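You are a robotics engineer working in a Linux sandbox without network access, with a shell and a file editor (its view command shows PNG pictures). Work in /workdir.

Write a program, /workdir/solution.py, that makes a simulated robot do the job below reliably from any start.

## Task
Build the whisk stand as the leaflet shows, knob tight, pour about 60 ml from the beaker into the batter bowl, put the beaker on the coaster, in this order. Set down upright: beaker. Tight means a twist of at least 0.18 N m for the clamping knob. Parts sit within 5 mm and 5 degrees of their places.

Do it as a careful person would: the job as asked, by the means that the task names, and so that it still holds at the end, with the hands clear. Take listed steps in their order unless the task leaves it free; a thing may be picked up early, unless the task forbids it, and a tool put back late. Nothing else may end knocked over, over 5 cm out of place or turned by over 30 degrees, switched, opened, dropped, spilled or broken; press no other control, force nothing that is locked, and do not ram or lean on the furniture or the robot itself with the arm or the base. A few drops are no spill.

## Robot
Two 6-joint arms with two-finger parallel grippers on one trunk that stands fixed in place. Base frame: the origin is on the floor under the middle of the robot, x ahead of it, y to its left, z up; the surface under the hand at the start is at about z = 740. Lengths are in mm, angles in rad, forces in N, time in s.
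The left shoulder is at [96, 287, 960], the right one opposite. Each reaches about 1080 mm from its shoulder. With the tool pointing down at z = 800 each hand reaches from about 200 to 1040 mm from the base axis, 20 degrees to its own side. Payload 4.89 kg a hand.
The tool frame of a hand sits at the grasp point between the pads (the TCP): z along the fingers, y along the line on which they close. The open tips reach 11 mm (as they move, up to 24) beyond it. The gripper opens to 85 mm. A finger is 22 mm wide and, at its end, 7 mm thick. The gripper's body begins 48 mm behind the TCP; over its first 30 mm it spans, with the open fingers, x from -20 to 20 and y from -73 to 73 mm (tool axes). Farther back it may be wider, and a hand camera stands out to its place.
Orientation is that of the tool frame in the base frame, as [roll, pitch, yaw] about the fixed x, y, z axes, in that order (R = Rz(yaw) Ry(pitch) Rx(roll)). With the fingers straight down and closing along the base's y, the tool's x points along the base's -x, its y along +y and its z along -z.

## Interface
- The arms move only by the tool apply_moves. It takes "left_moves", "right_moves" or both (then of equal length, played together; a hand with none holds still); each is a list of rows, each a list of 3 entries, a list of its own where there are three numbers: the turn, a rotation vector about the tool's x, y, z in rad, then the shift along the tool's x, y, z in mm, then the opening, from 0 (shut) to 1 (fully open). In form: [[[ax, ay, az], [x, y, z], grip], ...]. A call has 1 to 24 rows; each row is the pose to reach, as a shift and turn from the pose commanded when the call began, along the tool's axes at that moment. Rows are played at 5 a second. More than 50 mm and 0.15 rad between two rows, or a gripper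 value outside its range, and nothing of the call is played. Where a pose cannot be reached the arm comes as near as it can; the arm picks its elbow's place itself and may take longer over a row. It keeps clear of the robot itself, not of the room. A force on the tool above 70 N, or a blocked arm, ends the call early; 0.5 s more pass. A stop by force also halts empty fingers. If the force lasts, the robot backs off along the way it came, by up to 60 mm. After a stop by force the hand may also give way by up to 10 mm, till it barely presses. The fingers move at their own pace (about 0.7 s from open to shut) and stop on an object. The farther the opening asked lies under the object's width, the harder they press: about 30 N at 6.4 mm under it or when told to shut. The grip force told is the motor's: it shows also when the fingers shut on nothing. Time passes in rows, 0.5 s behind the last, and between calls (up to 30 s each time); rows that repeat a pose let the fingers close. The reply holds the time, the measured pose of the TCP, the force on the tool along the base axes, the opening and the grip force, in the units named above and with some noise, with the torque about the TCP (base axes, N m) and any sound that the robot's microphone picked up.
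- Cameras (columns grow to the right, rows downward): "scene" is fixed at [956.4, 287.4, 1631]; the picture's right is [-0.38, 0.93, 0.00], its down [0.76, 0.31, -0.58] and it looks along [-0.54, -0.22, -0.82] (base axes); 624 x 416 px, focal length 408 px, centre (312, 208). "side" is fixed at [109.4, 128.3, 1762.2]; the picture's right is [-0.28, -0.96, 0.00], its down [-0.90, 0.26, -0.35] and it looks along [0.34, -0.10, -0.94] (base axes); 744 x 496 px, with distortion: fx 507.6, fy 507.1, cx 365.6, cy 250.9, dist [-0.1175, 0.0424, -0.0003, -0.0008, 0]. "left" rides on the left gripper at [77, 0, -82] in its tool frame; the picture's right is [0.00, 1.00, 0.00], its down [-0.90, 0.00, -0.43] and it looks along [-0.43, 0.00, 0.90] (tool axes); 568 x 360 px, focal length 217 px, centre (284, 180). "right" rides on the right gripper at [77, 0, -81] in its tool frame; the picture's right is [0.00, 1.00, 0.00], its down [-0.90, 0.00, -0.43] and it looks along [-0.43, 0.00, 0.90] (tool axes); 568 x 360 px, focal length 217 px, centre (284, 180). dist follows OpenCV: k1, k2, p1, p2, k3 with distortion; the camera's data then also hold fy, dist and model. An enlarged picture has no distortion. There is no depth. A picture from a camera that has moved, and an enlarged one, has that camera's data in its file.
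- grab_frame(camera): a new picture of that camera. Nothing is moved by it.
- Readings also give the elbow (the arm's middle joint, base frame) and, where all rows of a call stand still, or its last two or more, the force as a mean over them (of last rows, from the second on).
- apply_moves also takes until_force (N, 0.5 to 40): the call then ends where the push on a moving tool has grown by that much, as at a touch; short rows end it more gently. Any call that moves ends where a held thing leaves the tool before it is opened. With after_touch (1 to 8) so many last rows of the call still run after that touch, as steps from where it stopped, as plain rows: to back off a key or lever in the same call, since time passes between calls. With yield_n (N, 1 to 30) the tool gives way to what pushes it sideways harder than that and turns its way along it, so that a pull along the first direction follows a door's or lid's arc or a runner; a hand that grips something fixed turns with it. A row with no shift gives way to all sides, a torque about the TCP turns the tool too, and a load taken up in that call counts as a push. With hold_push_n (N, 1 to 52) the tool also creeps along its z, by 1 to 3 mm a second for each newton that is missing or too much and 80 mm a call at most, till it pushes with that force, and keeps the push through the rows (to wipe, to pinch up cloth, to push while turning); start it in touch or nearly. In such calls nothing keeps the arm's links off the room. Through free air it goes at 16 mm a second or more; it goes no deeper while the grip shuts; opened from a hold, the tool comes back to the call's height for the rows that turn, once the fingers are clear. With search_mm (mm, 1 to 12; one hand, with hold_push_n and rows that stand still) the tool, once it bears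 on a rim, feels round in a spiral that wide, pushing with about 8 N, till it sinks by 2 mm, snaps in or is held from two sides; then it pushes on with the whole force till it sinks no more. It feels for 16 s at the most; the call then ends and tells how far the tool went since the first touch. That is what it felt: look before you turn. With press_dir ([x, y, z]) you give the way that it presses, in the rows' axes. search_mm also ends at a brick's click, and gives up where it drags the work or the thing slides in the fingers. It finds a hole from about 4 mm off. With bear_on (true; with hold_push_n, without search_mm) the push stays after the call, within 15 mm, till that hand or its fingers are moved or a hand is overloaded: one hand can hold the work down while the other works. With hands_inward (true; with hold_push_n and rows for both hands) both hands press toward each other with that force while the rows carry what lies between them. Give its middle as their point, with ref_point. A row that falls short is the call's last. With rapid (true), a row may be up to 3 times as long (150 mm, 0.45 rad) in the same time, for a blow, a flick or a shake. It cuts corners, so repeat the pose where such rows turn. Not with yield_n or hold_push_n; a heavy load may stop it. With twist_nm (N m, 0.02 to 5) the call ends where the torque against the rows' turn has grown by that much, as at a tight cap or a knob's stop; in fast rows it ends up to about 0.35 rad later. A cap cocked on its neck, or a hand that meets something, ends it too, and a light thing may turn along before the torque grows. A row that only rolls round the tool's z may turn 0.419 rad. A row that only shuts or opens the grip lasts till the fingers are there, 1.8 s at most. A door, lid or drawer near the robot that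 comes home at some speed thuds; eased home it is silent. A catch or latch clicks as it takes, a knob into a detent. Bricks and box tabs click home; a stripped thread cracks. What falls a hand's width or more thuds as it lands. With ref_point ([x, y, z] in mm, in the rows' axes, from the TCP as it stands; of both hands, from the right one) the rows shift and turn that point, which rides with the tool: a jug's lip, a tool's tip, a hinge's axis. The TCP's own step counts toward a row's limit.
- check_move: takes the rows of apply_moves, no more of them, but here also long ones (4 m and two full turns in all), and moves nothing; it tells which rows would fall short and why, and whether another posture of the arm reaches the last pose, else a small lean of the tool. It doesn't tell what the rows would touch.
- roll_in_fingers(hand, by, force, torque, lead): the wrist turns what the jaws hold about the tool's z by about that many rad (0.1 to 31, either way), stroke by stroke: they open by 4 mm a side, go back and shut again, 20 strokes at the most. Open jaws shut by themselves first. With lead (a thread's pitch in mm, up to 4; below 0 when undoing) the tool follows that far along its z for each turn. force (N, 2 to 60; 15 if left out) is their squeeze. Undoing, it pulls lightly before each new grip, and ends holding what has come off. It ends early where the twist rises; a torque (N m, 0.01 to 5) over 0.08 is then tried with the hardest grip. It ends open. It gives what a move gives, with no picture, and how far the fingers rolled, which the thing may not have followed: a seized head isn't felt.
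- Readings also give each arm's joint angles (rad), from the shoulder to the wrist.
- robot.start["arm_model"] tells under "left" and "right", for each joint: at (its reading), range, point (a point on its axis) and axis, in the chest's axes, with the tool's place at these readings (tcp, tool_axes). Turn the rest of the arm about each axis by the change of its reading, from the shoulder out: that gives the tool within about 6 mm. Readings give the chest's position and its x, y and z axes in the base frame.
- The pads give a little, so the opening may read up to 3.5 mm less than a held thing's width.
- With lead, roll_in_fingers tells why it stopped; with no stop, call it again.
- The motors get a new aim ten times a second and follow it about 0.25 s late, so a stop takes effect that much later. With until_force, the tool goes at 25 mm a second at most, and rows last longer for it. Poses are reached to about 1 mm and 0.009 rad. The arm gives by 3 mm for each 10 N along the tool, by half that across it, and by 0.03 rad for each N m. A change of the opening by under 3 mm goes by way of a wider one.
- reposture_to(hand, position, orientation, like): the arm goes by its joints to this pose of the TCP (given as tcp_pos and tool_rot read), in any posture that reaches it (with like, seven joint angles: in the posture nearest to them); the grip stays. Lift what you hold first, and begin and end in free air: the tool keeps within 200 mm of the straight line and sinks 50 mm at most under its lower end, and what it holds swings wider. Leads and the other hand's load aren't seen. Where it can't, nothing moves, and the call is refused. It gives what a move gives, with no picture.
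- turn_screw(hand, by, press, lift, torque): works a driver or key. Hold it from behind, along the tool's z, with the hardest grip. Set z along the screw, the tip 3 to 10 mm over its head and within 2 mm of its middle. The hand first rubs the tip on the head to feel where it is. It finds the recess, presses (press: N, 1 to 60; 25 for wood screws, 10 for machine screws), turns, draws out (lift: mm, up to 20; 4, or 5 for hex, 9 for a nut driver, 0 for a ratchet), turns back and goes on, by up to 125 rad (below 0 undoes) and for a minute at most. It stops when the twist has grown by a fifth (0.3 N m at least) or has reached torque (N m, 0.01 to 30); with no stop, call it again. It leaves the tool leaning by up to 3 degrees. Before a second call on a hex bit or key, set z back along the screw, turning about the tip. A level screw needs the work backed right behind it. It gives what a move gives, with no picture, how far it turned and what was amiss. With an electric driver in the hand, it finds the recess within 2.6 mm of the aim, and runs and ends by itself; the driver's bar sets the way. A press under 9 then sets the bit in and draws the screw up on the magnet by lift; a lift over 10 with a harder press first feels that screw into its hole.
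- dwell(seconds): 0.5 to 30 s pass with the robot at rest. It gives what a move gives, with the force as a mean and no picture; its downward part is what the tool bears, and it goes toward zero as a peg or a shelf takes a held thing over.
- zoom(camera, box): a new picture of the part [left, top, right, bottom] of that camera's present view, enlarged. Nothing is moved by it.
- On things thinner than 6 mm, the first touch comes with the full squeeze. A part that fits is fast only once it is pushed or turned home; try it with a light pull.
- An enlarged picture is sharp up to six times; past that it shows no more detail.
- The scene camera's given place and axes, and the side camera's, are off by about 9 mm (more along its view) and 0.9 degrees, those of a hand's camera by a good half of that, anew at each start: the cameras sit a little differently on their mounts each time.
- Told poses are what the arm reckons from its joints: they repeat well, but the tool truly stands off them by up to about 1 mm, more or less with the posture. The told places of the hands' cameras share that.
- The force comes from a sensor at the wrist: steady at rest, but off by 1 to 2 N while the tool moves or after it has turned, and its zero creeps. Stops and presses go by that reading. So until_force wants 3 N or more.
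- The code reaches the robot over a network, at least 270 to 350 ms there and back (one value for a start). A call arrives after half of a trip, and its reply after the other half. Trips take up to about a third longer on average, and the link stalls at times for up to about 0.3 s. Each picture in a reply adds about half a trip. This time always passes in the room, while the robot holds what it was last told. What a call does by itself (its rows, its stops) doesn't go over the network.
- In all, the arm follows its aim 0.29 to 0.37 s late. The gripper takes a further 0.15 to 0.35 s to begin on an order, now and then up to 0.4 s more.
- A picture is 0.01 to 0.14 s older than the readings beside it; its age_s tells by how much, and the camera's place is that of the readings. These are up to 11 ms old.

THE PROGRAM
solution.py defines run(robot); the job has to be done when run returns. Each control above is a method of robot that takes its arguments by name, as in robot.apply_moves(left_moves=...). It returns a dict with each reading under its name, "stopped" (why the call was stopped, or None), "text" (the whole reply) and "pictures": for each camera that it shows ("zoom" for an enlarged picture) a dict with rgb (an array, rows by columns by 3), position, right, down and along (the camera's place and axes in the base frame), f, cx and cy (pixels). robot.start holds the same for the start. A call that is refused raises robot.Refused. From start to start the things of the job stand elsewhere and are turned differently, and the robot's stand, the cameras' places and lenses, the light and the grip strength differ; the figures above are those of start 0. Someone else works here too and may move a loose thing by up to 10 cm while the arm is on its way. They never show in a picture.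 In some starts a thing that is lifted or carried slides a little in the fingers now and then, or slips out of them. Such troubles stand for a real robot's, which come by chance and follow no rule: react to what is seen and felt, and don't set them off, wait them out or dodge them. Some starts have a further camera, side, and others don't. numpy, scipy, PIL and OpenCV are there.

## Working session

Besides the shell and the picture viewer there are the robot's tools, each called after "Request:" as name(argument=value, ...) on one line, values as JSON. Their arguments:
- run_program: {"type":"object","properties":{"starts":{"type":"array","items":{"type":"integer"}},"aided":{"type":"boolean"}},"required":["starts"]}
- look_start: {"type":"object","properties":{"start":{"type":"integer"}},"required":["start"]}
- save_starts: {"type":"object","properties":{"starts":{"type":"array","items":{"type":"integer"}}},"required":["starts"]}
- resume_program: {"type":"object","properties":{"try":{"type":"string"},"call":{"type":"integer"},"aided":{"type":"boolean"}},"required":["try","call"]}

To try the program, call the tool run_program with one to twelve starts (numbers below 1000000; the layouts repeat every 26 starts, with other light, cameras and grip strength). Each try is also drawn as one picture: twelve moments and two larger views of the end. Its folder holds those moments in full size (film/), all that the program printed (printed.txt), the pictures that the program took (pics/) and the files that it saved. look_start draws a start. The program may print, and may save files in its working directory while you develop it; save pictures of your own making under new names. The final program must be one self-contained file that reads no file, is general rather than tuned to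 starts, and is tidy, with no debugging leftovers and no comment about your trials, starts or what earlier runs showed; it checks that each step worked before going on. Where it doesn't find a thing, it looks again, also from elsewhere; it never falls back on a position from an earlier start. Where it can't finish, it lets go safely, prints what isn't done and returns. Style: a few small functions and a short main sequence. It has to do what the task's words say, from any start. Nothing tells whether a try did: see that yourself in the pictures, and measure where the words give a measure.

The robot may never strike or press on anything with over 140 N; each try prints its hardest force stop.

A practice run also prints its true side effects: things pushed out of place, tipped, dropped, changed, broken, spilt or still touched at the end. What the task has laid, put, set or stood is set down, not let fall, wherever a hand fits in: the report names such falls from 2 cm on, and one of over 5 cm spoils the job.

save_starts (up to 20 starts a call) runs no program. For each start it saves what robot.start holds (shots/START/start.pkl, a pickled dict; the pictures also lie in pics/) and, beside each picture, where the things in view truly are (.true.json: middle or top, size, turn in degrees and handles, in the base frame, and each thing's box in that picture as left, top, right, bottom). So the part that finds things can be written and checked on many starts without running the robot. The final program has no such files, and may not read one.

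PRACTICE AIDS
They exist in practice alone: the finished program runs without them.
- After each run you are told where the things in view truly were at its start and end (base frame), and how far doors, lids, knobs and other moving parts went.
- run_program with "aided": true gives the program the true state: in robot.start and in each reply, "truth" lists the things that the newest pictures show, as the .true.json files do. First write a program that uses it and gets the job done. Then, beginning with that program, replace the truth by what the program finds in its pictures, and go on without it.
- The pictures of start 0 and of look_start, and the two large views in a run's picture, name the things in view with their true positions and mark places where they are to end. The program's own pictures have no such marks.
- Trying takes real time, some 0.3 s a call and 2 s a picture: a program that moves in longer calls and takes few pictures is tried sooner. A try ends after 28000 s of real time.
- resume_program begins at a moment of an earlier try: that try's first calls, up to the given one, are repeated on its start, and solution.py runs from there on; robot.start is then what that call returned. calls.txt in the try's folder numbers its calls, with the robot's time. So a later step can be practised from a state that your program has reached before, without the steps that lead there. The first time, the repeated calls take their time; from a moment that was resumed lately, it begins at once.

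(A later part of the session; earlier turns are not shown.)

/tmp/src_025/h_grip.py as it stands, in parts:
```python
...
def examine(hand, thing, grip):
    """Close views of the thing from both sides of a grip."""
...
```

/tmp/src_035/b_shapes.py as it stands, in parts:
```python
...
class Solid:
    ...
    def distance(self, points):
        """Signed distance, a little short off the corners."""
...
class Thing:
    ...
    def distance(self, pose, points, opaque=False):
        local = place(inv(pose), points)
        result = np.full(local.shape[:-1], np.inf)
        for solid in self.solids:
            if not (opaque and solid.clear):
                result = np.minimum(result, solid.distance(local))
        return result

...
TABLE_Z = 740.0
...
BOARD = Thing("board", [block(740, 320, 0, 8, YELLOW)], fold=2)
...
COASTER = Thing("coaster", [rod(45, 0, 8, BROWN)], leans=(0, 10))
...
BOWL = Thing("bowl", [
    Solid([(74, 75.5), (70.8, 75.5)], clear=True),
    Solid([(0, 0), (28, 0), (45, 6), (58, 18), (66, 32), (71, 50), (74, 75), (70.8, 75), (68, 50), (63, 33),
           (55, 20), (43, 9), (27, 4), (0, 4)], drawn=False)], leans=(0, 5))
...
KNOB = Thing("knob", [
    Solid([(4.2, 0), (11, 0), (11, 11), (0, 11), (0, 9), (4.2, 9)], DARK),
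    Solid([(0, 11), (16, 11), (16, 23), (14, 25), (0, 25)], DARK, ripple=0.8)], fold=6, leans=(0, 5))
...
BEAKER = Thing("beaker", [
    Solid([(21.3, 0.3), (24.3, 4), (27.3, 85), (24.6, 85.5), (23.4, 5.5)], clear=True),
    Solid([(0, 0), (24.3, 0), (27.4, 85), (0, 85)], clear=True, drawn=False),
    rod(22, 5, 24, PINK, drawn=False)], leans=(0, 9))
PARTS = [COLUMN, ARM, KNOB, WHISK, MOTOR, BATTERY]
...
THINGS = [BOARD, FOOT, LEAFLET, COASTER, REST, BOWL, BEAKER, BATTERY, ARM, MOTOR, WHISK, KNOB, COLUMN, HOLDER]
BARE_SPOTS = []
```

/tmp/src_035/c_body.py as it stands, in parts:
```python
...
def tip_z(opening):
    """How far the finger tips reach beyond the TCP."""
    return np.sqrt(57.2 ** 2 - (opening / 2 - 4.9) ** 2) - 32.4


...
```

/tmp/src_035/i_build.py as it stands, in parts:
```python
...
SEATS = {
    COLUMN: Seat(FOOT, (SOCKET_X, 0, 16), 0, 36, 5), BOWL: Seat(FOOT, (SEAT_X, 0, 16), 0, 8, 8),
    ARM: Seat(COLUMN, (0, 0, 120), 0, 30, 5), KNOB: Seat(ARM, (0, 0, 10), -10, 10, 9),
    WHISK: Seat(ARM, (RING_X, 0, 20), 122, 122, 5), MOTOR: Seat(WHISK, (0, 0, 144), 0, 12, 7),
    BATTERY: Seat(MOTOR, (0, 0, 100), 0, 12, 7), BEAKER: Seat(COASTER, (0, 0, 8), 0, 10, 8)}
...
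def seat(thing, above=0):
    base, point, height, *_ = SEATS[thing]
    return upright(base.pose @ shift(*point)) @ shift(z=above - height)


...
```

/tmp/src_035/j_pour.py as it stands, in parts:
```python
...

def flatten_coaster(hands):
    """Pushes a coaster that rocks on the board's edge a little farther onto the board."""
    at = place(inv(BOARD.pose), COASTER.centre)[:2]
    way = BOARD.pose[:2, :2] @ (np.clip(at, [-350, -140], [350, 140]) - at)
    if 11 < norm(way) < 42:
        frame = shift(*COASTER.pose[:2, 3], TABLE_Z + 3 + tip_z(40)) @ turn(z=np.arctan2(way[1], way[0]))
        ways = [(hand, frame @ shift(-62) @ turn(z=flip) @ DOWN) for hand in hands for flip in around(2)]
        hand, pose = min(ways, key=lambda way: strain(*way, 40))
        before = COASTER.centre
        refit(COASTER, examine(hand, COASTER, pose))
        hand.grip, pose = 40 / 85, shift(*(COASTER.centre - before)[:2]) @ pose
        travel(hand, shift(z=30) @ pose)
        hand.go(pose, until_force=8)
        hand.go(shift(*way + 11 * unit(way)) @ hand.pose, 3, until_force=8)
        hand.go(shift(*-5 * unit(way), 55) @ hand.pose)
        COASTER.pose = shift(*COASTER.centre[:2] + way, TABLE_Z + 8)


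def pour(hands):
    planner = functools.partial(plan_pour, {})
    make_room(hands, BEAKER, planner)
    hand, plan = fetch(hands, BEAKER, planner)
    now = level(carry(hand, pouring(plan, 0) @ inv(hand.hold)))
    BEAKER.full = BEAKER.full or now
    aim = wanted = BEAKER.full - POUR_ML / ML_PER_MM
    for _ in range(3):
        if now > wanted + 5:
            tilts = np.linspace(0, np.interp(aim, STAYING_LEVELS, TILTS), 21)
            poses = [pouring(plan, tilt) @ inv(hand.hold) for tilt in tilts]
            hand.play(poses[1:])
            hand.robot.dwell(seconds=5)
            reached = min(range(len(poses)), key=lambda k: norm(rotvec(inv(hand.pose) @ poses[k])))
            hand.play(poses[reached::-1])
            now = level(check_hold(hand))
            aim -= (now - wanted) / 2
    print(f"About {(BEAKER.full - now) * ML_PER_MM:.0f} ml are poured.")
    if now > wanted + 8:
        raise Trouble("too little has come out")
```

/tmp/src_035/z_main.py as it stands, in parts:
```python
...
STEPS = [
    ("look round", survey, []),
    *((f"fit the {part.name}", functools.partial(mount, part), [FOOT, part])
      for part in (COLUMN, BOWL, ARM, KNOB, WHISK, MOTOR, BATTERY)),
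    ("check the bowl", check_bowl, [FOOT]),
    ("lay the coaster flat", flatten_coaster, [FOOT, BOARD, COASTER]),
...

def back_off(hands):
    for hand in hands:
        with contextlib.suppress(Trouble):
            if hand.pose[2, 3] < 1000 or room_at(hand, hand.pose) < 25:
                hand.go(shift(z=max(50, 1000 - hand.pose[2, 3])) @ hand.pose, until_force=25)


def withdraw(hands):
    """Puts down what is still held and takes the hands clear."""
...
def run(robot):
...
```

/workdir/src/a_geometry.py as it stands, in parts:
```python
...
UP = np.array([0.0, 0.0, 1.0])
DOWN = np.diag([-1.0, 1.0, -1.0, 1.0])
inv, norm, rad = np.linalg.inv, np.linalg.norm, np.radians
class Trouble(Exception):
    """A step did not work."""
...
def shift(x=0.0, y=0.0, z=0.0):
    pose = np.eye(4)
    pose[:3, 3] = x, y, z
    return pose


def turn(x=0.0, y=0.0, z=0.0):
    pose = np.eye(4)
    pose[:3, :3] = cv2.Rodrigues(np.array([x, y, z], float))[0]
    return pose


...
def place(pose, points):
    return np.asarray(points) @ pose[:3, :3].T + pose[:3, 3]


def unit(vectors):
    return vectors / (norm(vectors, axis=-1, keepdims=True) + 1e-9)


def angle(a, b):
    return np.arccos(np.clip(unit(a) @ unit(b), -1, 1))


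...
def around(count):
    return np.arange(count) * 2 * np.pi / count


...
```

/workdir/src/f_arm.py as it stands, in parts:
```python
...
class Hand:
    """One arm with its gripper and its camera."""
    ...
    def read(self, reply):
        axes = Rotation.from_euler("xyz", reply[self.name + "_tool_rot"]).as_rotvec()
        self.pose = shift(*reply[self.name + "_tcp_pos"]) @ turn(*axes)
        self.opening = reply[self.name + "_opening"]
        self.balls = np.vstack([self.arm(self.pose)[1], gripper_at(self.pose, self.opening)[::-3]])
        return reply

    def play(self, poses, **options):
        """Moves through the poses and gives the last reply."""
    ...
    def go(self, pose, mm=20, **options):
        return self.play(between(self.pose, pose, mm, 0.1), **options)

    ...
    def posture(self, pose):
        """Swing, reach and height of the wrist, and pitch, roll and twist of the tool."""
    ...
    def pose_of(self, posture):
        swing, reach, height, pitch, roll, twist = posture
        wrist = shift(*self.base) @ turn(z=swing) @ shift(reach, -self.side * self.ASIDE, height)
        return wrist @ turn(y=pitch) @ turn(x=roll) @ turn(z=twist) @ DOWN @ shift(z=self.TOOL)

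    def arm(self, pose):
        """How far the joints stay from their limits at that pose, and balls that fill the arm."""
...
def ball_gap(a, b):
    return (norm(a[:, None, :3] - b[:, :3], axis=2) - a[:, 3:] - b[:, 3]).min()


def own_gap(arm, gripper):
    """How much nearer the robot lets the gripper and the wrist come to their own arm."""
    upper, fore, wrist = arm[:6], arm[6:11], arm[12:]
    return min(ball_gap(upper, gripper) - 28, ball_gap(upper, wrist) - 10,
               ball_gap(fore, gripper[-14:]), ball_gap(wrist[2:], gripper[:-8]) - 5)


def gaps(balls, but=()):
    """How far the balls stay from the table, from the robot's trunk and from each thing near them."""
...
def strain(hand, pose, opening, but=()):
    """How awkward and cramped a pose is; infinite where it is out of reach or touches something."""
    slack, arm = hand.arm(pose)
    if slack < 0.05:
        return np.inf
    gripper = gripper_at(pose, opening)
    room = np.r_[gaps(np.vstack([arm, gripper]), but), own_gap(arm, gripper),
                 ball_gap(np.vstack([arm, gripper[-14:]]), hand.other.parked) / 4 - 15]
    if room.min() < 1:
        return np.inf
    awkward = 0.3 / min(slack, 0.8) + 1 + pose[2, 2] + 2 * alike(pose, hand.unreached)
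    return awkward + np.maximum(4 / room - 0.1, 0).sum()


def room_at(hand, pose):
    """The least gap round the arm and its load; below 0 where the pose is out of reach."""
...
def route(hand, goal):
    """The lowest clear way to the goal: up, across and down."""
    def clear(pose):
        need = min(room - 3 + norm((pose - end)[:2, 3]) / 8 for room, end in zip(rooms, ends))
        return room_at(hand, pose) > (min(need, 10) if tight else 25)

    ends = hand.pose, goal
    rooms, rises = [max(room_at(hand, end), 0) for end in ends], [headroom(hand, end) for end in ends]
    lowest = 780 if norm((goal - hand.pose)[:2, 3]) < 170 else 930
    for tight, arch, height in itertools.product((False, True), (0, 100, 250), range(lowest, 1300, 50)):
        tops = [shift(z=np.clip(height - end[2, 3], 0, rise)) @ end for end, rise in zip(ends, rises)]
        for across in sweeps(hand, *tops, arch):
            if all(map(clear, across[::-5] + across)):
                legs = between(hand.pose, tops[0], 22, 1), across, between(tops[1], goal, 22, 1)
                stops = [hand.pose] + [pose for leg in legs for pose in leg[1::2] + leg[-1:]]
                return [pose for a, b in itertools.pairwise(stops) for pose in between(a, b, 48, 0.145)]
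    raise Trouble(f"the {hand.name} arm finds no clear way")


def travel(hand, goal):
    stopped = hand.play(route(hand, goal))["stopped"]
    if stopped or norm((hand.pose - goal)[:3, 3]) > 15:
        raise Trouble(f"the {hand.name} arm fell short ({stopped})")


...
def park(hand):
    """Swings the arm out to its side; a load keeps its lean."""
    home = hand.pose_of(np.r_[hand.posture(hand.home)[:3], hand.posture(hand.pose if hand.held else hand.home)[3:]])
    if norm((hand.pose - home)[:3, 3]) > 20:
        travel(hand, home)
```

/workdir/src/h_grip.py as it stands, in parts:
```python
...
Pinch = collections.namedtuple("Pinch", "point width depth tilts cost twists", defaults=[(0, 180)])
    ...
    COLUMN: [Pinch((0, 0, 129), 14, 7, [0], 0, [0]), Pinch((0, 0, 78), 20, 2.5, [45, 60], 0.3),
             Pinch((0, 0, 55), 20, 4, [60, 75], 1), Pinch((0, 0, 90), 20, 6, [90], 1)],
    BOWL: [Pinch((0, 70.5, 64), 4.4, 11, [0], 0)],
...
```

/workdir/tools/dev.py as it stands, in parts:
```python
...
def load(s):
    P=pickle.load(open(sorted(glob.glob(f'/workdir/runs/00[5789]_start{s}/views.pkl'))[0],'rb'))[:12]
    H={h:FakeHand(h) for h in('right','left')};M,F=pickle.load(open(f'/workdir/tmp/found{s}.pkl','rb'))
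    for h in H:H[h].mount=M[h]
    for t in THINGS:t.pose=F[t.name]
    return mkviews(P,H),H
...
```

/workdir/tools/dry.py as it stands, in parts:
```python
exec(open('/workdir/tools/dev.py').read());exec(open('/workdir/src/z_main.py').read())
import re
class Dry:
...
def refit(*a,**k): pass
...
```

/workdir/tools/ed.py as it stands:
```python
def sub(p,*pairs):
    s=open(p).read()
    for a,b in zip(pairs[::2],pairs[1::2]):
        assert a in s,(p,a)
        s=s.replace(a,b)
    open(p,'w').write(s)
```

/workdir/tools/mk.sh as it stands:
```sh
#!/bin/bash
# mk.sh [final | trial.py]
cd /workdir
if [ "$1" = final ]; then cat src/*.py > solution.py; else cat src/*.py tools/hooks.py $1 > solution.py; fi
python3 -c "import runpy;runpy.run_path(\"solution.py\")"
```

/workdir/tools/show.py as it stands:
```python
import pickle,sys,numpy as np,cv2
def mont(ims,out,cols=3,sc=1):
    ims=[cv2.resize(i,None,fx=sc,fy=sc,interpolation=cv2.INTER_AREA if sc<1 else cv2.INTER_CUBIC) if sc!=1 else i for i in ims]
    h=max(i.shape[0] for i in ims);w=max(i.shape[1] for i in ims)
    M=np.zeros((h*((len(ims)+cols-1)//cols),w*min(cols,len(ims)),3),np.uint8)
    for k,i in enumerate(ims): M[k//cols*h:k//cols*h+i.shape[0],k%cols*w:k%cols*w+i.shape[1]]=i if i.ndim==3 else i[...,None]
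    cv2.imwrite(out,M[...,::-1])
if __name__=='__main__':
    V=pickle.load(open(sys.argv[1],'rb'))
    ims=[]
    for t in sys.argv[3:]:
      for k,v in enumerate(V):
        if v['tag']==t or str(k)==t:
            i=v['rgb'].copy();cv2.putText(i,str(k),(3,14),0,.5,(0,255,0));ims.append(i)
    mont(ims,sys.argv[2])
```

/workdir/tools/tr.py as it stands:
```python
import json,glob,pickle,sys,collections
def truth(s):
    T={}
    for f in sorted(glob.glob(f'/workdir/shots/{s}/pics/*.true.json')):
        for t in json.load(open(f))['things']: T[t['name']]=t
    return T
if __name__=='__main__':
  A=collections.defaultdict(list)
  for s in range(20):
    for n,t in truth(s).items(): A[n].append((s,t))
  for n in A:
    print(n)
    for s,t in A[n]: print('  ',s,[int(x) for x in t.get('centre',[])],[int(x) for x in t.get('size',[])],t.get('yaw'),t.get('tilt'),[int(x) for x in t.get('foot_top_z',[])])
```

```bash
cd /workdir && cat > tmp/ed1.py <<'E'
exec(open('tools/ed.py').read())
sub('src/f_arm.py','''               ball_gap(fore, gripper[-14:]), ball_gap''','''               ball_gap(fore, gripper[-14:]) + 20, ball_gap''',
'''but), own_gap(arm, gripper),''','''but), own_gap(arm, gripper), ball_gap(arm[:11], gripper[-14:]),''')
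sub('src/z_main.py','''def back_off(hands):
''','''def back_off(hands):
    """Raises the hands, and eases an arm that is still cramped towards its home."""
''','''@ hand.pose, until_force=25)
''','''@ hand.pose, until_force=25)
            if room_at(hand, hand.pose) < 0:
                hand.go(hand.pose_of(0.8 * hand.posture(hand.pose) + 0.2 * hand.posture(hand.home)), until_force=8)
''')
E
python3 tmp/ed1.py; (python3 tools/dry.py 9 > tmp/o1.txt &  mkdir -p /tmp/w035/tools && sed 's#/workdir/src#/tmp/src_035#' tools/dev.py > /tmp/w035/tools/dev.py && sed 's#/workdir/tools/dev.py#/tmp/w035/tools/dev.py#; s#/workdir/src#/tmp/src_035#' tools/dry.py > /tmp/w035/tools/dry.py && python3 /tmp/w035/tools/dry.py 9; wait; cat tmp/o1.txt); cat tools/dev.py | head -60; cat tmp/d2.py
```

```text
About 60 ml are poured.
Done.
9 363 spots 433s cpu 28 NO column|batt:r t0 1.1+0.5|colu:r t75 4.7+4.7|bowl:l t10 1.1+0.4|whis:l t90 5.8+0.7|hold:r t0 1.7+0.5|knob:l t0 1.1+0.6|whis:l t75 2.2+1.6|moto:r t45 1.6+0.7|batt:r t0 1.0+0.4|bowl:l t10 2.9+0.0|beak:r t52 1.5+2.4 [ 30. -60.  65.]
About 60 ml are poured.
Done.
9 363 spots 433s cpu 37 NO column|batt:r t0 1.1+0.5|colu:r t75 4.7+4.8|bowl:l t10 1.1+0.4|whis:l t90 5.8+0.7|hold:r t0 1.7+0.5|knob:l t0 1.1+0.6|whis:l t75 2.2+1.6|moto:r t45 1.6+0.7|batt:r t0 1.0+0.4|bowl:l t10 2.9+0.0|beak:r t52 1.5+2.4 [ 30. -60.  65.]
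import os
os.environ['OPENBLAS_NUM_THREADS']='1'
import sys,pickle,time,glob,types
sys.path.insert(0,'/workdir/tools')
for _f in sorted(glob.glob('/workdir/src/[a-y]_*.py')): exec(compile(open(_f).read(),_f,'exec'))
from show import mont
from tr import truth
np.set_printoptions(precision=2,suppress=True,linewidth=200)
class FakeHand:
    def __init__(s,n): s.name=n;s.mount=np.eye(4)
def six(T): return np.r_[T[:3,3],np.degrees(rotvec(T))]
def draw(view,pairs,sc=2,crop=False,col=(0,255,0)):
    im=cv2.resize(np.clip(view.rgb,0,255).astype(np.uint8),None,fx=sc,fy=sc,interpolation=cv2.INTER_CUBIC)
    A=[]
    for th,pose in pairs:
        if pose is None: continue
        p,_=view.project(th.edges(pose,view.pose[:3,3])[0]);p=(p+.5)*sc-.5;A.append(p)
        for u,v in np.rint(p).astype(int):
            if 0<=u<im.shape[1]-1 and 0<=v<im.shape[0]-1: im[v:v+1+(sc>1.5),u:u+1+(sc>1.5)]=col
    if crop:
        A=np.vstack(A);lo=np.maximum(A.min(0)-15,0).astype(int);hi=np.maximum((A.max(0)+15).astype(int),lo+5)
        im=im[lo[1]:hi[1],lo[0]:hi[0]]
        if im.size==0: im=np.zeros((5,5,3),np.uint8)
    return im
NAMES={'board':'yellow backdrop board','leaflet':'whisk stand leaflet','column rest':'column rest','whisk holder':'whisk holder','coaster':'coaster','foot':'whisk stand foot','column':'steel column','bowl':'batter bowl','holder arm':'holder arm','knob':'clamping knob','whisk':'geared whisk','motor':'blender motor','battery':'battery pack','beaker':'beaker'}
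def mkviews(P,H):
    V=[]
    for p in P:
        h=H[p['cam']];h.pose=p['tool'];h.opening=p.get('opening',85);V.append(View(p,h))
    return V
def load(s):
    P=pickle.load(open(sorted(glob.glob(f'/workdir/runs/00[5789]_start{s}/views.pkl'))[0],'rb'))[:12]
    H={h:FakeHand(h) for h in('right','left')};M,F=pickle.load(open(f'/workdir/tmp/found{s}.pkl','rb'))
    for h in H:H[h].mount=M[h]
    for t in THINGS:t.pose=F[t.name]
    return mkviews(P,H),H
def crop(v,c,r=110,n=200):
    (u,w),d=v.project(np.array(c,float));k=r*v.f/d
    return cv2.warpAffine(np.clip(v.rgb,0,255).astype(np.uint8),np.array([[2*k/n,0,u-k],[0,2*k/n,w-k]]),(n,n),flags=cv2.WARP_INVERSE_MAP|cv2.INTER_CUBIC)
def state(run,n):
    S=pickle.load(open(f'/workdir/runs/{run}/state/{n}.pkl','rb'));H={}
    for d in S['hands']: H[d['name']]=h=FakeHand(d['name']);vars(h).update(d)
    for t in THINGS: vars(t).update(S['things'][t.name])
    return H
def rviews(run,ns,H): return mkviews([pickle.load(open(f'/workdir/runs/{run}/views/{n}.pkl','rb')) for n in ns],H)
class FakeRobot:
    def __init__(s,start): s.start=start
def real_hands(run,n):
    S=pickle.load(open(f'/workdir/runs/{run}/state/{n}.pkl','rb'))
    robot=FakeRobot(pickle.load(open(f'/workdir/runs/{run}/start.pkl','rb')))
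    hands=[Hand(robot,h['name']) for h in S['hands']];hands[0].other,hands[1].other=hands[::-1]
    for t in THINGS: vars(t).update(S['things'][t.name])
    for h,d in zip(hands,S['hands']):
        vars(h).update(d);h.held={t.name:t for t in THINGS}.get(h.held)
        if d.get('pinch'): h.pinch=Grip(*d['pinch'])
    for h in hands: h.read(S['last'])
    return hands

def why(hand,pose,opening,but=()):
    slack,arm=hand.arm(pose);g=gripper_at(pose,opening);B=np.vstack([arm,g])
# dry planning for a part that has fallen somewhere near its place
LIB=1;exec(open('/workdir/tools/dry.py').read())
t={t.name:t for t in THINGS}[os.environ['T']]
for s in sys.argv[1:]:
  for lean in eval(os.environ['L']):
    M,F=pickle.load(open(f'/workdir/tmp/found{s}.pkl','rb'));OUT=[];SEEN=[];rng=np.random.default_rng(int(s)*1000+lean)
    BARE_SPOTS[:]=pickle.load(open(f'/workdir/tmp/spots{s}.pkl','rb'))
    for x in THINGS:x.pose=F[x.name];x.seated=False
    for x in list(SEATS)[:list(SEATS).index(t)]: x.pose=seat(x);x.seated=True
    c=t.centre
    while True:
        p=shift(*c[:2]+rng.normal(size=2)*45,880)@turn(z=rng.uniform(0,6.3))@turn(x=rad(lean))@shift(*-t.middle)
        while gaps(np.pad(place(p,t.skin),((0,0),(0,1))),[t]).min()>.5: p=shift(z=-.5)@p
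        z=place(p,t.skin)[:,2].min();q=np.r_[place(p,t.middle)[:2],z,0]
        if min(abs(z-k) for k in(740,748,764,784))<1.5 and gaps(q[None],[t]).min()<2: break
    t.pose=p;near=min((round(apart(o,t)),o.name) for o in t.others() if o is not BOARD)
    R=Dry(pickle.load(open(f'/workdir/shots/{int(s)%20}/start.pkl','rb')));t0=time.process_time()
    hands=Hand(R,'right'),Hand(R,'left');hands[0].other,hands[1].other=hands[::-1]
    try: mount(t,hands);ok='ok'
    except Trouble as e: ok='FAIL '+str(e)
    print(s,lean,q[:3].round(),near,ok,f'cpu {time.process_time()-t0:.0f}',' | '.join(k for k,_ in itertools.groupby(OUT)),flush=True)
```

```bash
cd /workdir && cat > tmp/e5.py <<'E'
def trial(robot):
    hands=[Hand(robot,n) for n in('right','left')];hands[0].other,hands[1].other=hands[::-1]
    h=hands[1];park(h)
    a=h.posture(h.pose)
    poses=[h.pose_of(a+np.array([0,0,0,0.01*k,0,0.145*k])) for k in range(1,24)]
    r=h.play(poses);print(r['text'][-900:],h.posture(h.pose),h.posture(poses[-1]),len(h.unreached))
    r=h.play(poses[::-1][1:]+[h.home]);print(r['clock'],h.posture(h.pose),len(h.unreached))
E
tools/mk.sh tmp/e5.py
```

```text
(no output)
```

Request:
run_program(starts=[150], aided=true)

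```text
start 150: the program ran to its end; ended at 17 s after 3 calls; force stops 0; side effects: none; picture: runs/039_start150/film.png
truly, at the start (base frame, mm): whisk stand foot middle [476.0, -92.0, 774.0], turned -91.0 degrees; steel column middle [233.0, -307.0, 815.0], turned 132.0 degrees; batter bowl middle [473.0, 136.0, 786.0], turned 99.0 degrees; holder arm middle [317.0, -141.0, 758.0], turned -87.0 degrees; geared whisk middle [495.0, -369.0, 772.0], turned 164.0 degrees; clamping knob middle [322.0, -329.0, 797.0], turned -91.0 degrees; blender motor middle [383.0, -452.0, 804.0], turned 3.0 degrees; battery pack middle [603.0, -437.0, 767.0], turned 112.0 degrees; beaker middle [236.0, 201.0, 783.0], turned 145.0 degrees; coaster middle [319.0, 90.0, 752.0], turned -7.0 degrees; whisk holder middle [508.0, -275.0, 813.0], turned -91.0 degrees; whisk stand leaflet middle [726.0, 100.0, 873.0], turned -89.0 degrees
truly, at the end (base frame, mm): whisk stand foot middle [476.0, -92.0, 775.0], turned -91.0 degrees; steel column middle [233.0, -307.0, 815.0], turned 132.0 degrees; batter bowl middle [473.0, 135.0, 787.0], turned 99.0 degrees; holder arm middle [317.0, -141.0, 758.0], turned -87.0 degrees; geared whisk middle [495.0, -369.0, 771.0], turned 171.0 degrees; clamping knob middle [322.0, -329.0, 797.0], turned -91.0 degrees; blender motor middle [383.0, -452.0, 804.0], turned 3.0 degrees; battery pack middle [604.0, -437.0, 767.0], turned 112.0 degrees; beaker middle [236.0, 201.0, 783.0], turned 145.0 degrees; coaster middle [318.0, 89.0, 753.0], turned -7.0 degrees; whisk holder middle [508.0, -275.0, 813.0], turned -91.0 degrees
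clock: 10.8
left_tcp_pos: [369.6, 559.3, 1155.3]
left_tool_rot: [3.002, 0.189, 0.178]
left_wrist_force: [-3.4, 6.7, 8.3]
left_moment: [-0.75, -0.71, 0.26]
left_opening: 85.3
left_gripper_force: 0.1
left_joint angles: [-0.827, -0.283, 0.0, 1.737, 1.22, 1.573, 2.506]
left_elbow: [-15.0, 327.9, 1368.0]
right_tcp_pos: [616.9, -364.3, 1115.4]
right_tool_rot: [-3.138, 0.002, -3.14]
right_wrist_force: [0.1, -0.1, 0.7]
right_moment: [0.02, 0.01, -0.01]
right_opening: 85.3
right_gripper_force: 0.1
right_joint angles: [-0.141, 0.122, 0.0, 1.511, 1.635, 1.573, -0.143]
right_elbow: [112.0, -419.8, 1381.9]
left joints allow a turn about the tool's z of: [5.411, -0.524]
chest position: [-0.2, 0.0, 959.9]
chest axes: [[1.0, 0.0, 0.0], [0.0, 1.0, 0.0], [0.0, 0.0, 1.0]] [  0.83 368.51 430.78   0.23   0.     2.51] [  0.83 367.14 431.     0.23   0.     2.51] 0
16.6 [  0.83 365.78 430.9   -0.01   0.    -0.83] 0
```

```bash
cd /workdir && tools/mk.sh final && diff -r /tmp/src_035 src
cat > tmp/mc.py <<'E'
# dry planning with loose things moved by up to 10 cm
LIB=1;exec(open('/workdir/tools/dry.py').read())
import io
L=[0,1,2,3,4,6,7,9,10,11,12,13,16,17,18,19,20,21,22,23,24,25,150]
for seed in range(int(sys.argv[1]),int(sys.argv[2]),int(sys.argv[3]) if len(sys.argv)>3 else 1):
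    s=L[seed%len(L)];rng=np.random.default_rng(seed)
    M,F=pickle.load(open(f'/workdir/tmp/found{s}.pkl','rb'));OUT=[];SEEN=[]
    BARE_SPOTS[:]=pickle.load(open(f'/workdir/tmp/spots{s}.pkl','rb'))
    for t in THINGS:t.pose=F[t.name];t.seated=False;t.full=None;t.failed=[]
    moved=[]
    for t in PARTS+[BEAKER,COASTER,BOWL]:
        low=place(t.pose,t.skin)[:,2].min()
        if rng.random()<0.45 and low<752 and t is not KNOB:
            for _ in range(30):
                a=rng.uniform(0,6.3);r=rng.uniform(30,100)
                p=shift(r*np.cos(a),r*np.sin(a),749.5-low)@shift(*t.centre)@turn(z=rng.normal()*0.3)@shift(*-t.centre)@t.pose
                sk=np.pad(place(p,t.skin),((0,0),(0,1)))
                if gaps(sk,[t,BOARD])[2:].min(initial=99)>8 and sk[:,0].min()>195:
                    if BOARD.distance(BOARD.pose,place(shift(z=-5)@p,t.skin)).min()>0: p=shift(z=-9)@p
                    else: p=shift(z=-1)@p
                    t.pose=p;moved.append(t.name[:4]);break
    STEPS[0]=('look',lambda h:None,[])
    R=Dry(pickle.load(open(f'/workdir/shots/{int(s)%20}/start.pkl','rb')));t0=time.process_time();buf=io.StringIO()
    with contextlib.redirect_stdout(buf): run(R)
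    o=buf.getvalue();good='Trouble' not in o and 'Done.' in o
    print(seed,s,'ok' if good else 'recovered' if 'Done.' in o else 'FAIL',f'cpu {time.process_time()-t0:.0f}',flush=True)
    if not good: print('   ',moved,'|'.join(k for k,_ in itertools.groupby(re.sub(r' cpu\d+','',x) for x in OUT)),'\n   ','\n    '.join(k for k,_ in itertools.groupby(o.splitlines())),flush=True)
E
nohup python3 tmp/mc.py 0 92 2 > tmp/m1.txt 2>&1 &
nohup python3 tmp/mc.py 1 92 2 > tmp/m2.txt 2>&1 &
sleep 560; cat tmp/m1.txt tmp/m2.txt | cut -c1-420
```

```text
diff -r /tmp/src_035/a_geometry.py src/a_geometry.py
64a65,69
> def alike(pose, others):
>     """How many of the other poses are near this one and turned about the same way."""
>     return sum(norm((pose - other) / [1, 1, 1, 800]) < 0.48 for other in others)
> 
> 
diff -r /tmp/src_035/f_arm.py src/f_arm.py
17c17
<         self.grip, self.mount, self.heard, self.misses = 1.0, np.eye(4), "", 0
---
>         self.grip, self.mount, self.heard, self.misses, self.unreached = 1.0, np.eye(4), "", 0, []
32a33
>         goal = poses[-1]
38a40,41
>             if "out of reach" in reply["text"]:
>                 self.unreached.append(goal)
88c91
<         balls = [(t * elbow[0], 138, t * elbow[1], 60) for t in (0, 0.25, 0.5, 0.75, 1)]
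---
>         balls = [(0, 0, -35, 70)] + [(t * elbow[0], 138, t * elbow[1], 60) for t in (0, 0.25, 0.5, 0.75, 1)]
104a108,114
> def own_gap(arm, gripper):
>     """How much nearer the robot lets the gripper and the wrist come to their own arm."""
>     upper, fore, wrist = arm[:6], arm[6:11], arm[12:]
>     return min(ball_gap(upper, gripper) - 28, ball_gap(upper, wrist) - 10,
>                ball_gap(fore, gripper[-14:]) + 20, ball_gap(wrist[2:], gripper[:-8]) - 5)
> 
> 
123c133
<     room = np.r_[gaps(np.vstack([arm, gripper]), but), ball_gap(arm[:10], gripper[-14:]),
---
>     room = np.r_[gaps(np.vstack([arm, gripper]), but), own_gap(arm, gripper), ball_gap(arm[:11], gripper[-14:]),
127c137,138
<     return 0.3 / min(slack, 0.8) + np.maximum(4 / room - 0.1, 0).sum() + 1 + pose[2, 2]
---
>     awkward = 0.3 / min(slack, 0.8) + 1 + pose[2, 2] + 2 * alike(pose, hand.unreached)
>     return awkward + np.maximum(4 / room - 0.1, 0).sum()
136d146
<     balls = np.vstack([arm, gripper])
139,141c149,151
<         balls = np.vstack([balls, np.c_[skin, np.zeros(len(skin))]])
<     return min(*gaps(balls, [hand.held]), ball_gap(balls[::2], hand.other.balls) - 30,
<                ball_gap(arm[:10], gripper[-14:]) + 20)
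---
>         gripper = np.vstack([np.c_[skin, np.zeros(len(skin))], gripper])
>     balls = np.vstack([arm, gripper])
>     return min(*gaps(balls, [hand.held]), ball_gap(balls[::2], hand.other.balls) - 30, own_gap(arm, gripper))
diff -r /tmp/src_035/h_grip.py src/h_grip.py
47c47
<     best, failures = (np.inf, 0), sum(norm((pose - failed)[:3, :3]) < 0.45 for failed in thing.failed)
---
>     best, failures = (np.inf, 0), alike(pose, thing.failed)
diff -r /tmp/src_035/z_main.py src/z_main.py
27a28
>     """Raises the hands, and eases an arm that is still cramped towards its home."""
31a33,34
>             if room_at(hand, hand.pose) < 0:
>                 hand.go(hand.pose_of(0.8 * hand.posture(hand.pose) + 0.2 * hand.posture(hand.home)), until_force=8)
0 0 ok cpu 38
2 2 ok cpu 34
4 4 ok cpu 35
6 7 ok cpu 34
8 10 ok cpu 25
10 12 ok cpu 22
12 16 ok cpu 35
14 18 ok cpu 37
16 20 ok cpu 31
18 22 ok cpu 38
20 24 ok cpu 31
22 150 ok cpu 30
24 1 ok cpu 38
26 3 ok cpu 38
28 6 ok cpu 34
1 1 ok cpu 38
3 3 ok cpu 35
5 6 ok cpu 33
7 9 ok cpu 34
9 11 FAIL cpu 21
    ['hold', 'whis', 'moto', 'batt', 'coas', 'bowl'] colu:l t0 1.0+0.4|bowl:l t10 1.1+0.4|hold:r t20 3.8+0.6|knob:r t0 2.4+0.6|whis:r t60 1.3+1.6|moto:l t45 1.5+0.7|batt:l t0 1.3+0.4|bowl:l t10 3.0+0.0 
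    ROUTE right None
        [ 407. -600. 1149.] [ -0.83 367.17 430.9   -0.     0.     0.83] [(45, 'trunk'), (45, 'trunk'), (45, 'trunk'), (45, 'trunk'), (45, 'trunk'), (45, 'trunk'), (45, 'trunk'), (45, 'trunk')]
        [203.08 172.7  815.77] [  1.11 594.92  97.67   0.    -0.    -1.11] [(16, 'other'), (14, 'other'), (8, 'other'), (5, 'other'), (7, 'other'), (5, 'other'), (-1, 'other'), (-18, 'other')]
    Trouble: the right arm finds no clear way.
    Not done: lay the coaster flat, pour, put the beaker on the coaster
11 13 ok cpu 19
13 17 ok cpu 35
15 19 ok cpu 30
17 21 ok cpu 28
19 23 ok cpu 41
21 25 ok cpu 31
23 0 ok cpu 39
25 2 ok cpu 35
27 4 ok cpu 37
29 7 ok cpu 37
```

```bash
cd /workdir && sleep 575; cat tmp/m1.txt tmp/m2.txt | grep -v " ok " | cut -c1-420; cat tmp/m1.txt tmp/m2.txt | grep -c " ok "
```

```text
32 11 FAIL cpu 23
    ['colu', 'moto', 'batt', 'coas', 'bowl'] colu:l t0 1.3+0.4|bowl:l t10 1.1+0.4|hold:r t0 2.0+0.5|knob:r t0 2.4+0.6|whis:r t45 1.6+1.1|moto:l t45 1.5+0.8|batt:l t0 1.2+0.4|bowl:l t10 3.0+0.0 
    ROUTE right None
        [ 407. -600. 1149.] [ -0.83 367.17 430.9   -0.     0.     0.83] [(45, 'trunk'), (45, 'trunk'), (45, 'trunk'), (45, 'trunk'), (45, 'trunk'), (45, 'trunk'), (45, 'trunk'), (45, 'trunk')]
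        [196.66 262.31 815.77] [  1.18 682.93  97.67   0.    -0.    -1.18] [(-57, 'other'), (-58, 'other'), (-62, 'other'), (-60, 'other'), (-61, 'other'), (-72, 'other'), (-67, 'other'), (-66, 'other')]
    Trouble: the right arm finds no clear way.
    Not done: lay the coaster flat, pour, put the beaker on the coaster
46 0 FAIL cpu 26
    ['hold', 'moto', 'batt', 'coas'] colu:l t0 0.9+0.4|bowl:l t10 1.1+0.4|hold:r t0 1.7+0.5|knob:l t0 1.1+0.6|whis:l t75 3.8+1.6|moto:r t45 1.6+0.7|batt:l t25 1.0+0.6|bowl:l t10 2.9+0.0 
    ROUTE right None
        [276.27 152.96 865.77] [  0.99 597.81 147.67  -0.    -0.    -0.97] [(45, 'other'), (45, 'other'), (45, 'other'), (45, 'other'), (42, 'other'), (38, 'other'), (30, 'other'), (24, 'other')]
        [275.03 232.95 815.77] [  1.06 674.49  97.67   0.    -0.    -1.04] [(-9, 'other'), (-17, 'other'), (-19, 'other'), (-18, 'other'), (-18, 'other'), (-30, 'other'), (-17, 'other'), (-17, 'other')]
    Trouble: the right arm finds no clear way.
    Not done: lay the coaster flat, pour, put the beaker on the coaster
9 11 FAIL cpu 21
    ['hold', 'whis', 'moto', 'batt', 'coas', 'bowl'] colu:l t0 1.0+0.4|bowl:l t10 1.1+0.4|hold:r t20 3.8+0.6|knob:r t0 2.4+0.6|whis:r t60 1.3+1.6|moto:l t45 1.5+0.7|batt:l t0 1.3+0.4|bowl:l t10 3.0+0.0 
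    ROUTE right None
        [ 407. -600. 1149.] [ -0.83 367.17 430.9   -0.     0.     0.83] [(45, 'trunk'), (45, 'trunk'), (45, 'trunk'), (45, 'trunk'), (45, 'trunk'), (45, 'trunk'), (45, 'trunk'), (45, 'trunk')]
        [203.08 172.7  815.77] [  1.11 594.92  97.67   0.    -0.    -1.11] [(16, 'other'), (14, 'other'), (8, 'other'), (5, 'other'), (7, 'other'), (5, 'other'), (-1, 'other'), (-18, 'other')]
    Trouble: the right arm finds no clear way.
    Not done: lay the coaster flat, pour, put the beaker on the coaster
53 9 FAIL cpu 0
    ['colu', 'moto', 'batt', 'beak'] NO column 
    Trouble: the column cannot be taken.
    Trouble: lost.
    Not done: fit the column, fit the bowl, fit the holder arm, fit the knob, fit the whisk, fit the motor, fit the battery, check the bowl, lay the coaster flat, pour, put the beaker on the coaster
72
```

```bash
cd /workdir && sleep 420; cat tmp/m1.txt tmp/m2.txt | grep -v " ok " | cut -c1-420; cat tmp/m1.txt tmp/m2.txt | grep -c " ok "; pgrep -f mc.py
```

```text
32 11 FAIL cpu 23
    ['colu', 'moto', 'batt', 'coas', 'bowl'] colu:l t0 1.3+0.4|bowl:l t10 1.1+0.4|hold:r t0 2.0+0.5|knob:r t0 2.4+0.6|whis:r t45 1.6+1.1|moto:l t45 1.5+0.8|batt:l t0 1.2+0.4|bowl:l t10 3.0+0.0 
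    ROUTE right None
        [ 407. -600. 1149.] [ -0.83 367.17 430.9   -0.     0.     0.83] [(45, 'trunk'), (45, 'trunk'), (45, 'trunk'), (45, 'trunk'), (45, 'trunk'), (45, 'trunk'), (45, 'trunk'), (45, 'trunk')]
        [196.66 262.31 815.77] [  1.18 682.93  97.67   0.    -0.    -1.18] [(-57, 'other'), (-58, 'other'), (-62, 'other'), (-60, 'other'), (-61, 'other'), (-72, 'other'), (-67, 'other'), (-66, 'other')]
    Trouble: the right arm finds no clear way.
    Not done: lay the coaster flat, pour, put the beaker on the coaster
46 0 FAIL cpu 26
    ['hold', 'moto', 'batt', 'coas'] colu:l t0 0.9+0.4|bowl:l t10 1.1+0.4|hold:r t0 1.7+0.5|knob:l t0 1.1+0.6|whis:l t75 3.8+1.6|moto:r t45 1.6+0.7|batt:l t25 1.0+0.6|bowl:l t10 2.9+0.0 
    ROUTE right None
        [276.27 152.96 865.77] [  0.99 597.81 147.67  -0.    -0.    -0.97] [(45, 'other'), (45, 'other'), (45, 'other'), (45, 'other'), (42, 'other'), (38, 'other'), (30, 'other'), (24, 'other')]
        [275.03 232.95 815.77] [  1.06 674.49  97.67   0.    -0.    -1.04] [(-9, 'other'), (-17, 'other'), (-19, 'other'), (-18, 'other'), (-18, 'other'), (-30, 'other'), (-17, 'other'), (-17, 'other')]
    Trouble: the right arm finds no clear way.
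    Not done: lay the coaster flat, pour, put the beaker on the coaster
9 11 FAIL cpu 21
    ['hold', 'whis', 'moto', 'batt', 'coas', 'bowl'] colu:l t0 1.0+0.4|bowl:l t10 1.1+0.4|hold:r t20 3.8+0.6|knob:r t0 2.4+0.6|whis:r t60 1.3+1.6|moto:l t45 1.5+0.7|batt:l t0 1.3+0.4|bowl:l t10 3.0+0.0 
    ROUTE right None
        [ 407. -600. 1149.] [ -0.83 367.17 430.9   -0.     0.     0.83] [(45, 'trunk'), (45, 'trunk'), (45, 'trunk'), (45, 'trunk'), (45, 'trunk'), (45, 'trunk'), (45, 'trunk'), (45, 'trunk')]
        [203.08 172.7  815.77] [  1.11 594.92  97.67   0.    -0.    -1.11] [(16, 'other'), (14, 'other'), (8, 'other'), (5, 'other'), (7, 'other'), (5, 'other'), (-1, 'other'), (-18, 'other')]
    Trouble: the right arm finds no clear way.
    Not done: lay the coaster flat, pour, put the beaker on the coaster
53 9 FAIL cpu 0
    ['colu', 'moto', 'batt', 'beak'] NO column 
    Trouble: the column cannot be taken.
    Trouble: lost.
    Not done: fit the column, fit the bowl, fit the holder arm, fit the knob, fit the whisk, fit the motor, fit the battery, check the bowl, lay the coaster flat, pour, put the beaker on the coaster
81 16 FAIL cpu 22
    ['colu', 'hold', 'whis', 'batt', 'coas'] colu:r t0 0.9+0.4|bowl:l t10 1.1+0.4|hold:r t0 1.7+0.5|knob:l t0 1.1+0.6|whis:r t0 1.0+0.6|moto:r t75 1.3+1.1|batt:l t0 1.0+0.4|bowl:l t10 2.9+0.0 
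    ROUTE right None
        [ 407. -600. 1149.] [ -0.83 367.22 431.1    0.     0.     0.83] [(45, 'trunk'), (45, 'trunk'), (45, 'trunk'), (45, 'trunk'), (45, 'trunk'), (45, 'trunk'), (45, 'trunk'), (45, 'trunk')]
        [277.57 353.96 815.77] [  1.13 792.71  97.87   0.    -0.    -1.13] [(-56, 'other'), (-69, 'other'), (-75, 'other'), (-71, 'other'), (-50, 'other'), (-44, 'other'), (-28, 'other'), (-28, 'other')]
    Trouble: the right arm finds no clear way.
    Not done: lay the coaster flat, pour, put the beaker on the coaster
87
```

```bash
cd /workdir && sed -n 60,100p tools/dev.py; sed 's/^    STEPS\[0\]=/    print([(t.name,t.centre.round(),t.pose[:3,2].round(2)) for t in THINGS if t.pose is not None]);STEPS[0]=/' tmp/mc.py > tmp/mc2.py; X=1 python3 tmp/mc2.py 53 54 | cut -c1-1500
```

```text
    slack,arm=hand.arm(pose);g=gripper_at(pose,opening);B=np.vstack([arm,g])
    if slack<.05: return -200+slack,'reach'
    R=[((B[:,2]-TABLE_Z-B[:,3]).min(),'table'),(gaps(B,THINGS)[1],'trunk'),(ball_gap(arm[:10],g[-14:]),'self'),(ball_gap(np.vstack([arm, g[-14:]]), hand.other.parked)-60,'other')]
    for t in THINGS:
        if t.pose is not None and t not in but:
            d=t.distance(t.pose,B[:,:3])-B[:,3];k=d.argmin();R.append((d[k],t.name+str(place(inv(pose),B[k,:3]).round())))
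    return min(R)
def explain(hands,thing,plan):
    R=[]
    for h in hands:
        for g in grips(thing):
            p=thing.pose@g.pose
            if p[2,2]>-.3: continue
            w=min([why(h,p,g.width,[thing])]+[why(h,shift(z=z)@p,g.width+9,[] if z else [thing]) for z in (0,18,50)])
            R.append((round(w[0],1),w[1],h.name,six(g.pose).round().tolist(),round(p[2,2],2),round(plan(h,g)[0],1) if w[0]>-15 else 0))
    print('EXPLAIN',thing.name,six(thing.pose))
    for r in sorted(R,reverse=True)[:8]: print('   ',*r)
def scored(t,pose,v,sc=2):
    im=cv2.resize(np.clip(v.rgb,0,255).astype(np.uint8),None,fx=sc,fy=sc,interpolation=cv2.INTER_CUBIC)
    p,_,gap,scale,clear=match_edges(v,*t.edges(pose,v.pose[:3,3]),1.5);s=clear*np.exp(-0.5*gap**2/(0.2+0.4*scale**2))
    for (u,w),k in zip((v.project(p)[0]+.5)*sc-.5,s): cv2.circle(im,(int(u),int(w)),2,(int(255*(1-k)),int(255*k),0),-1)
    cv2.putText(im,f'{likeness(t,pose,[v]):.2f} {tint(t,pose,[v]):.2f}',(3,22),0,.8,(255,0,0),2);return im
import json
def pics(run,lo=1,hi=10**6,zoom=False):
    P=[];B={}
    for n in('left','right'):
        st=pickle.load(open('/workdir/shots/0/start.pkl','rb'));B[n]=Hand(FakeRobot(st),n).bracket
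    for f in sorted(glob.glob(f'/workdir/runs/{run}/pics/*.json')):
        b=os.path.basename(f)[:-5]
        if 'true' in b: continue
        n,cam=b.split('_')[:2]
        if not lo<=int(n)<=hi or ('zoom' in b)!=bool(zoom): continue
        if zoom: cam=zoom
        if cam not in B: continue
        p=json.load(open(f));p['rgb']=cv2.imread(f[:-4]+'png')[...,::-1];p['cam']=cam;p['n']=int(n)
        p['tool']=shift(*p['position'])@turn(*rotvec(np.column_stack([p[k] for k in('right','down','along')])))@inv(B[cam]);P.append(p)
    return P
[('board', array([525.,  58., 744.]), array([0., 0., 1.])), ('foot', array([566.,  56., 774.]), array([-0.,  0.,  1.])), ('leaflet', array([800., 248., 876.]), array([-0.86, -0.04,  0.5 ])), ('coaster', array([421., 230., 752.]), array([-0.01,  0.03,  1.  ])), ('column rest', array([ 422., -155.,  766.]), array([-0.,  0.,  1.])), ('bowl', array([578., 315., 786.]), array([-0., -0.,  1.])), ('beaker', array([473., 346., 792.]), array([-0.  ,  0.02,  1.  ])), ('battery', array([ 824., -186.,  763.]), array([-0.02, -0.01,  1.  ])), ('holder arm', array([417.,  66., 759.]), array([-0.01,  0.  ,  1.  ])), ('motor', array([ 410., -328.,  773.]), array([ 0.37, -0.93, -0.01])), ('whisk', array([479., -51., 770.]), array([-0.4 ,  0.91,  0.08])), ('knob', array([ 423., -188.,  797.]), array([-0.03, -0.01,  1.  ])), ('column', array([859.,  -7., 754.]), array([0.94, 0.35, 0.04])), ('whisk holder', array([ 608., -126.,  814.]), array([-0.,  0.,  1.]))]
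53 9 FAIL cpu 0
    ['colu', 'moto', 'batt', 'beak'] NO column 
    EXPLAIN column [789.15 -33.41 751.23  54.27  83.04  83.34]
        -19.3 leaflet[   0.   -0. -242.] right [0.0, 19.0, 90.0, 69.0, 69.0, -69.0] -1.0 0
        -19.3 leaflet[   0.    0. -242.] left [0.0, 19.0, 90.0, 69.0, 69.0, -69.0] -1.0 0
        -19.3 leaflet[   0.    0. -242.] left [0.0, 19.0, 90.0, 69.0, -69.0, 69.0] -1.0 0
        -200.1 reach right [0.0, 19.0, 90.0, 69.0, -69.0, 69.0] -1.0 0
        -200.2 reach right [0.0, 20.0, 60.0, 80.0, 80.0, -62.0] -0.97 0
        -200.2 reach right [0.0, 20.0, 60.0, 80.0, -80.0, 62.0] -0.97 0
        -200.2 reach right [0.0, 19.0, 89.0, 91.0, 91.0, -52.0] -0.88 0
        -200.2 reach right [0.0, 19.0, 89.0, 91.0, -91.0, 52.0] -0.88 0
    Trouble: the column cannot be taken.
    Trouble: lost.
    Not done: fit the column, fit the bowl, fit the holder arm, fit the knob, fit the whisk, fit the motor, fit the battery, check the bowl, lay the coaster flat, pour, put the beaker on the coaster
```

```bash
cd /workdir && cat > tmp/ed1.py <<'E'
exec(open('tools/ed.py').read())
s=open('src/j_pour.py').read()
a=s.index('def flatten_coaster');b=s.index('def pour(hands)')
s=s[:a]+'''def pushes(hands, way):
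    """The cost, hand, pose and stroke of each push that takes the coaster that way, straight or aslant."""
    for hand, slant, flip in itertools.product(hands, rad([0, -20, 20, -40, 40]), around(2)):
        stroke = place(turn(z=slant), way) / np.cos(slant)
        frame = shift(*COASTER.pose[:2, 3], TABLE_Z + 3 + tip_z(40)) @ turn(z=np.arctan2(stroke[1], stroke[0]))
        pose = frame @ shift(-62) @ turn(z=flip) @ DOWN
        cost = max(strain(hand, shift(*part * stroke) @ pose, 40, [COASTER, BOARD]) for part in (0, 1.5))
        if norm(stroke) < 42 and cost < np.inf and strain(hand, pose, 40) < np.inf:
            yield cost + 3 * abs(slant), hand, pose, stroke


def flatten_coaster(hands):
    """Pushes a coaster that rocks on the board's edge a little farther onto the board, where a hand has room."""
    at = place(inv(BOARD.pose), COASTER.centre)[:2]
    way = BOARD.pose[:3, :2] @ (np.clip(at, [-350, -140], [350, 140]) - at)
    choices = list(pushes(hands, way)) if norm(way) > 11 else []
    if choices:
        _, hand, pose, stroke = min(choices, key=lambda push: push[0])
        before = COASTER.centre
        refit(COASTER, examine(hand, COASTER, pose))
        hand.grip, pose = 40 / 85, shift(*(COASTER.centre - before)[:2]) @ pose
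        travel(hand, shift(z=30) @ pose)
        hand.go(pose, until_force=8)
        hand.go(shift(*stroke + 11 * unit(stroke)) @ hand.pose, 3, until_force=8)
        hand.go(shift(*55 * UP - 5 * unit(stroke)) @ hand.pose)
        COASTER.pose = shift(*(COASTER.centre + stroke)[:2], TABLE_Z + 8)


'''+s[b:]
open('src/j_pour.py','w').write(s)
sub('src/h_grip.py','''Pinch((0, 0, 90), 20, 6, [90], 1)],''','''Pinch((0, 0, 90), 20, 6, [90], 1),
             Pinch((0, 0, 55), 20, 4, [90, 105, 120], 4)],''')
sub('src/f_arm.py','''    raise Trouble(f"the {hand.name} arm finds no clear way")''','''    hand.unreached.append(goal)
    raise Trouble(f"the {hand.name} arm finds no clear way")''')
E
python3 tmp/ed1.py && tools/mk.sh final && (for s in 9 32 53; do python3 tmp/mc.py $s $((s+1)); done > tmp/m1.txt 2>&1 & for s in 46 81; do python3 tmp/mc.py $s $((s+1)); done > tmp/m2.txt 2>&1; wait; cat tmp/m1.txt tmp/m2.txt | cut -c1-400)
cat > tmp/q5.py <<'E'
LIB=1;exec(open('/workdir/tools/dry.py').read())
for s in [0,1,2,3,4,6,7,9,10,11,12,13,16,17,18,19,20,21,22,23,24,25,150]:
    M,F=pickle.load(open(f'/workdir/tmp/found{s}.pkl','rb'))
    for t in THINGS:t.pose=F[t.name]
    for t in list(SEATS)[:-1]: t.pose=seat(t)
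    R=Dry(pickle.load(open(f'/workdir/shots/{int(s)%20}/start.pkl','rb')))
    hands=Hand(R,'right'),Hand(R,'left');hands[0].other,hands[1].other=hands[::-1]
    at = place(inv(BOARD.pose), COASTER.centre)[:2]
    way = BOARD.pose[:3, :2] @ (np.clip(at, [-350, -140], [350, 140]) - at)
    if norm(way)>5: print(s,way,round(np.degrees(angle(COASTER.pose[:3,2],UP))),[(round(c,1),h.name,k) for c,h,p,k in sorted(pushes(hands,way),key=lambda p:p[0])[:2]])
E
python3 tmp/q5.py
```

```text
9 11 ok cpu 30
32 11 ok cpu 28
53 9 FAIL cpu 0
    ['colu', 'moto', 'batt', 'beak'] NO column 
    Trouble: the column cannot be taken.
    Trouble: lost.
    Not done: fit the column, fit the bowl, fit the holder arm, fit the knob, fit the whisk, fit the motor, fit the battery, check the bowl, lay the coaster flat, pour, put the beaker on the coaster
46 0 ok cpu 37
81 16 ok cpu 33
1 [8.27 0.   0.  ] 2 [(np.float64(2.0), 'right', array([8.27, 0.  , 0.  ])), (np.float64(2.1), 'right', array([8.27, 0.  , 0.  ]))]
3 [19.25  0.14  0.  ] 2 [(np.float64(4.3), 'right', array([19.13, 16.3 ,  0.  ])), (np.float64(4.5), 'left', array([19.2 ,  7.15,  0.  ]))]
10 [28.43 -0.34  0.  ] 10 [(np.float64(4.3), 'left', array([28.43, -0.34,  0.  ])), (np.float64(4.4), 'left', array([28.43, -0.34,  0.  ]))]
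11 [ 9.72 -0.01  0.  ] 2 [(np.float64(7.3), 'left', array([9.73, 8.15, 0.  ])), (np.float64(7.3), 'left', array([9.73, 8.15, 0.  ]))]
17 [24.35  0.47 -0.  ] 12 [(np.float64(1.7), 'right', array([24.35,  0.47, -0.  ])), (np.float64(1.7), 'right', array([24.35,  0.47, -0.  ]))]
21 [22.49 -0.02 -0.  ] 10 [(np.float64(1.6), 'right', array([22.49, -0.02, -0.  ])), (np.float64(1.6), 'left', array([22.49, -0.02, -0.  ]))]
25 [ 6.11 -0.    0.  ] 2 [(np.float64(2.0), 'right', array([ 6.11, -0.  ,  0.  ])), (np.float64(2.0), 'right', array([ 6.11, -0.  ,  0.  ]))]
```

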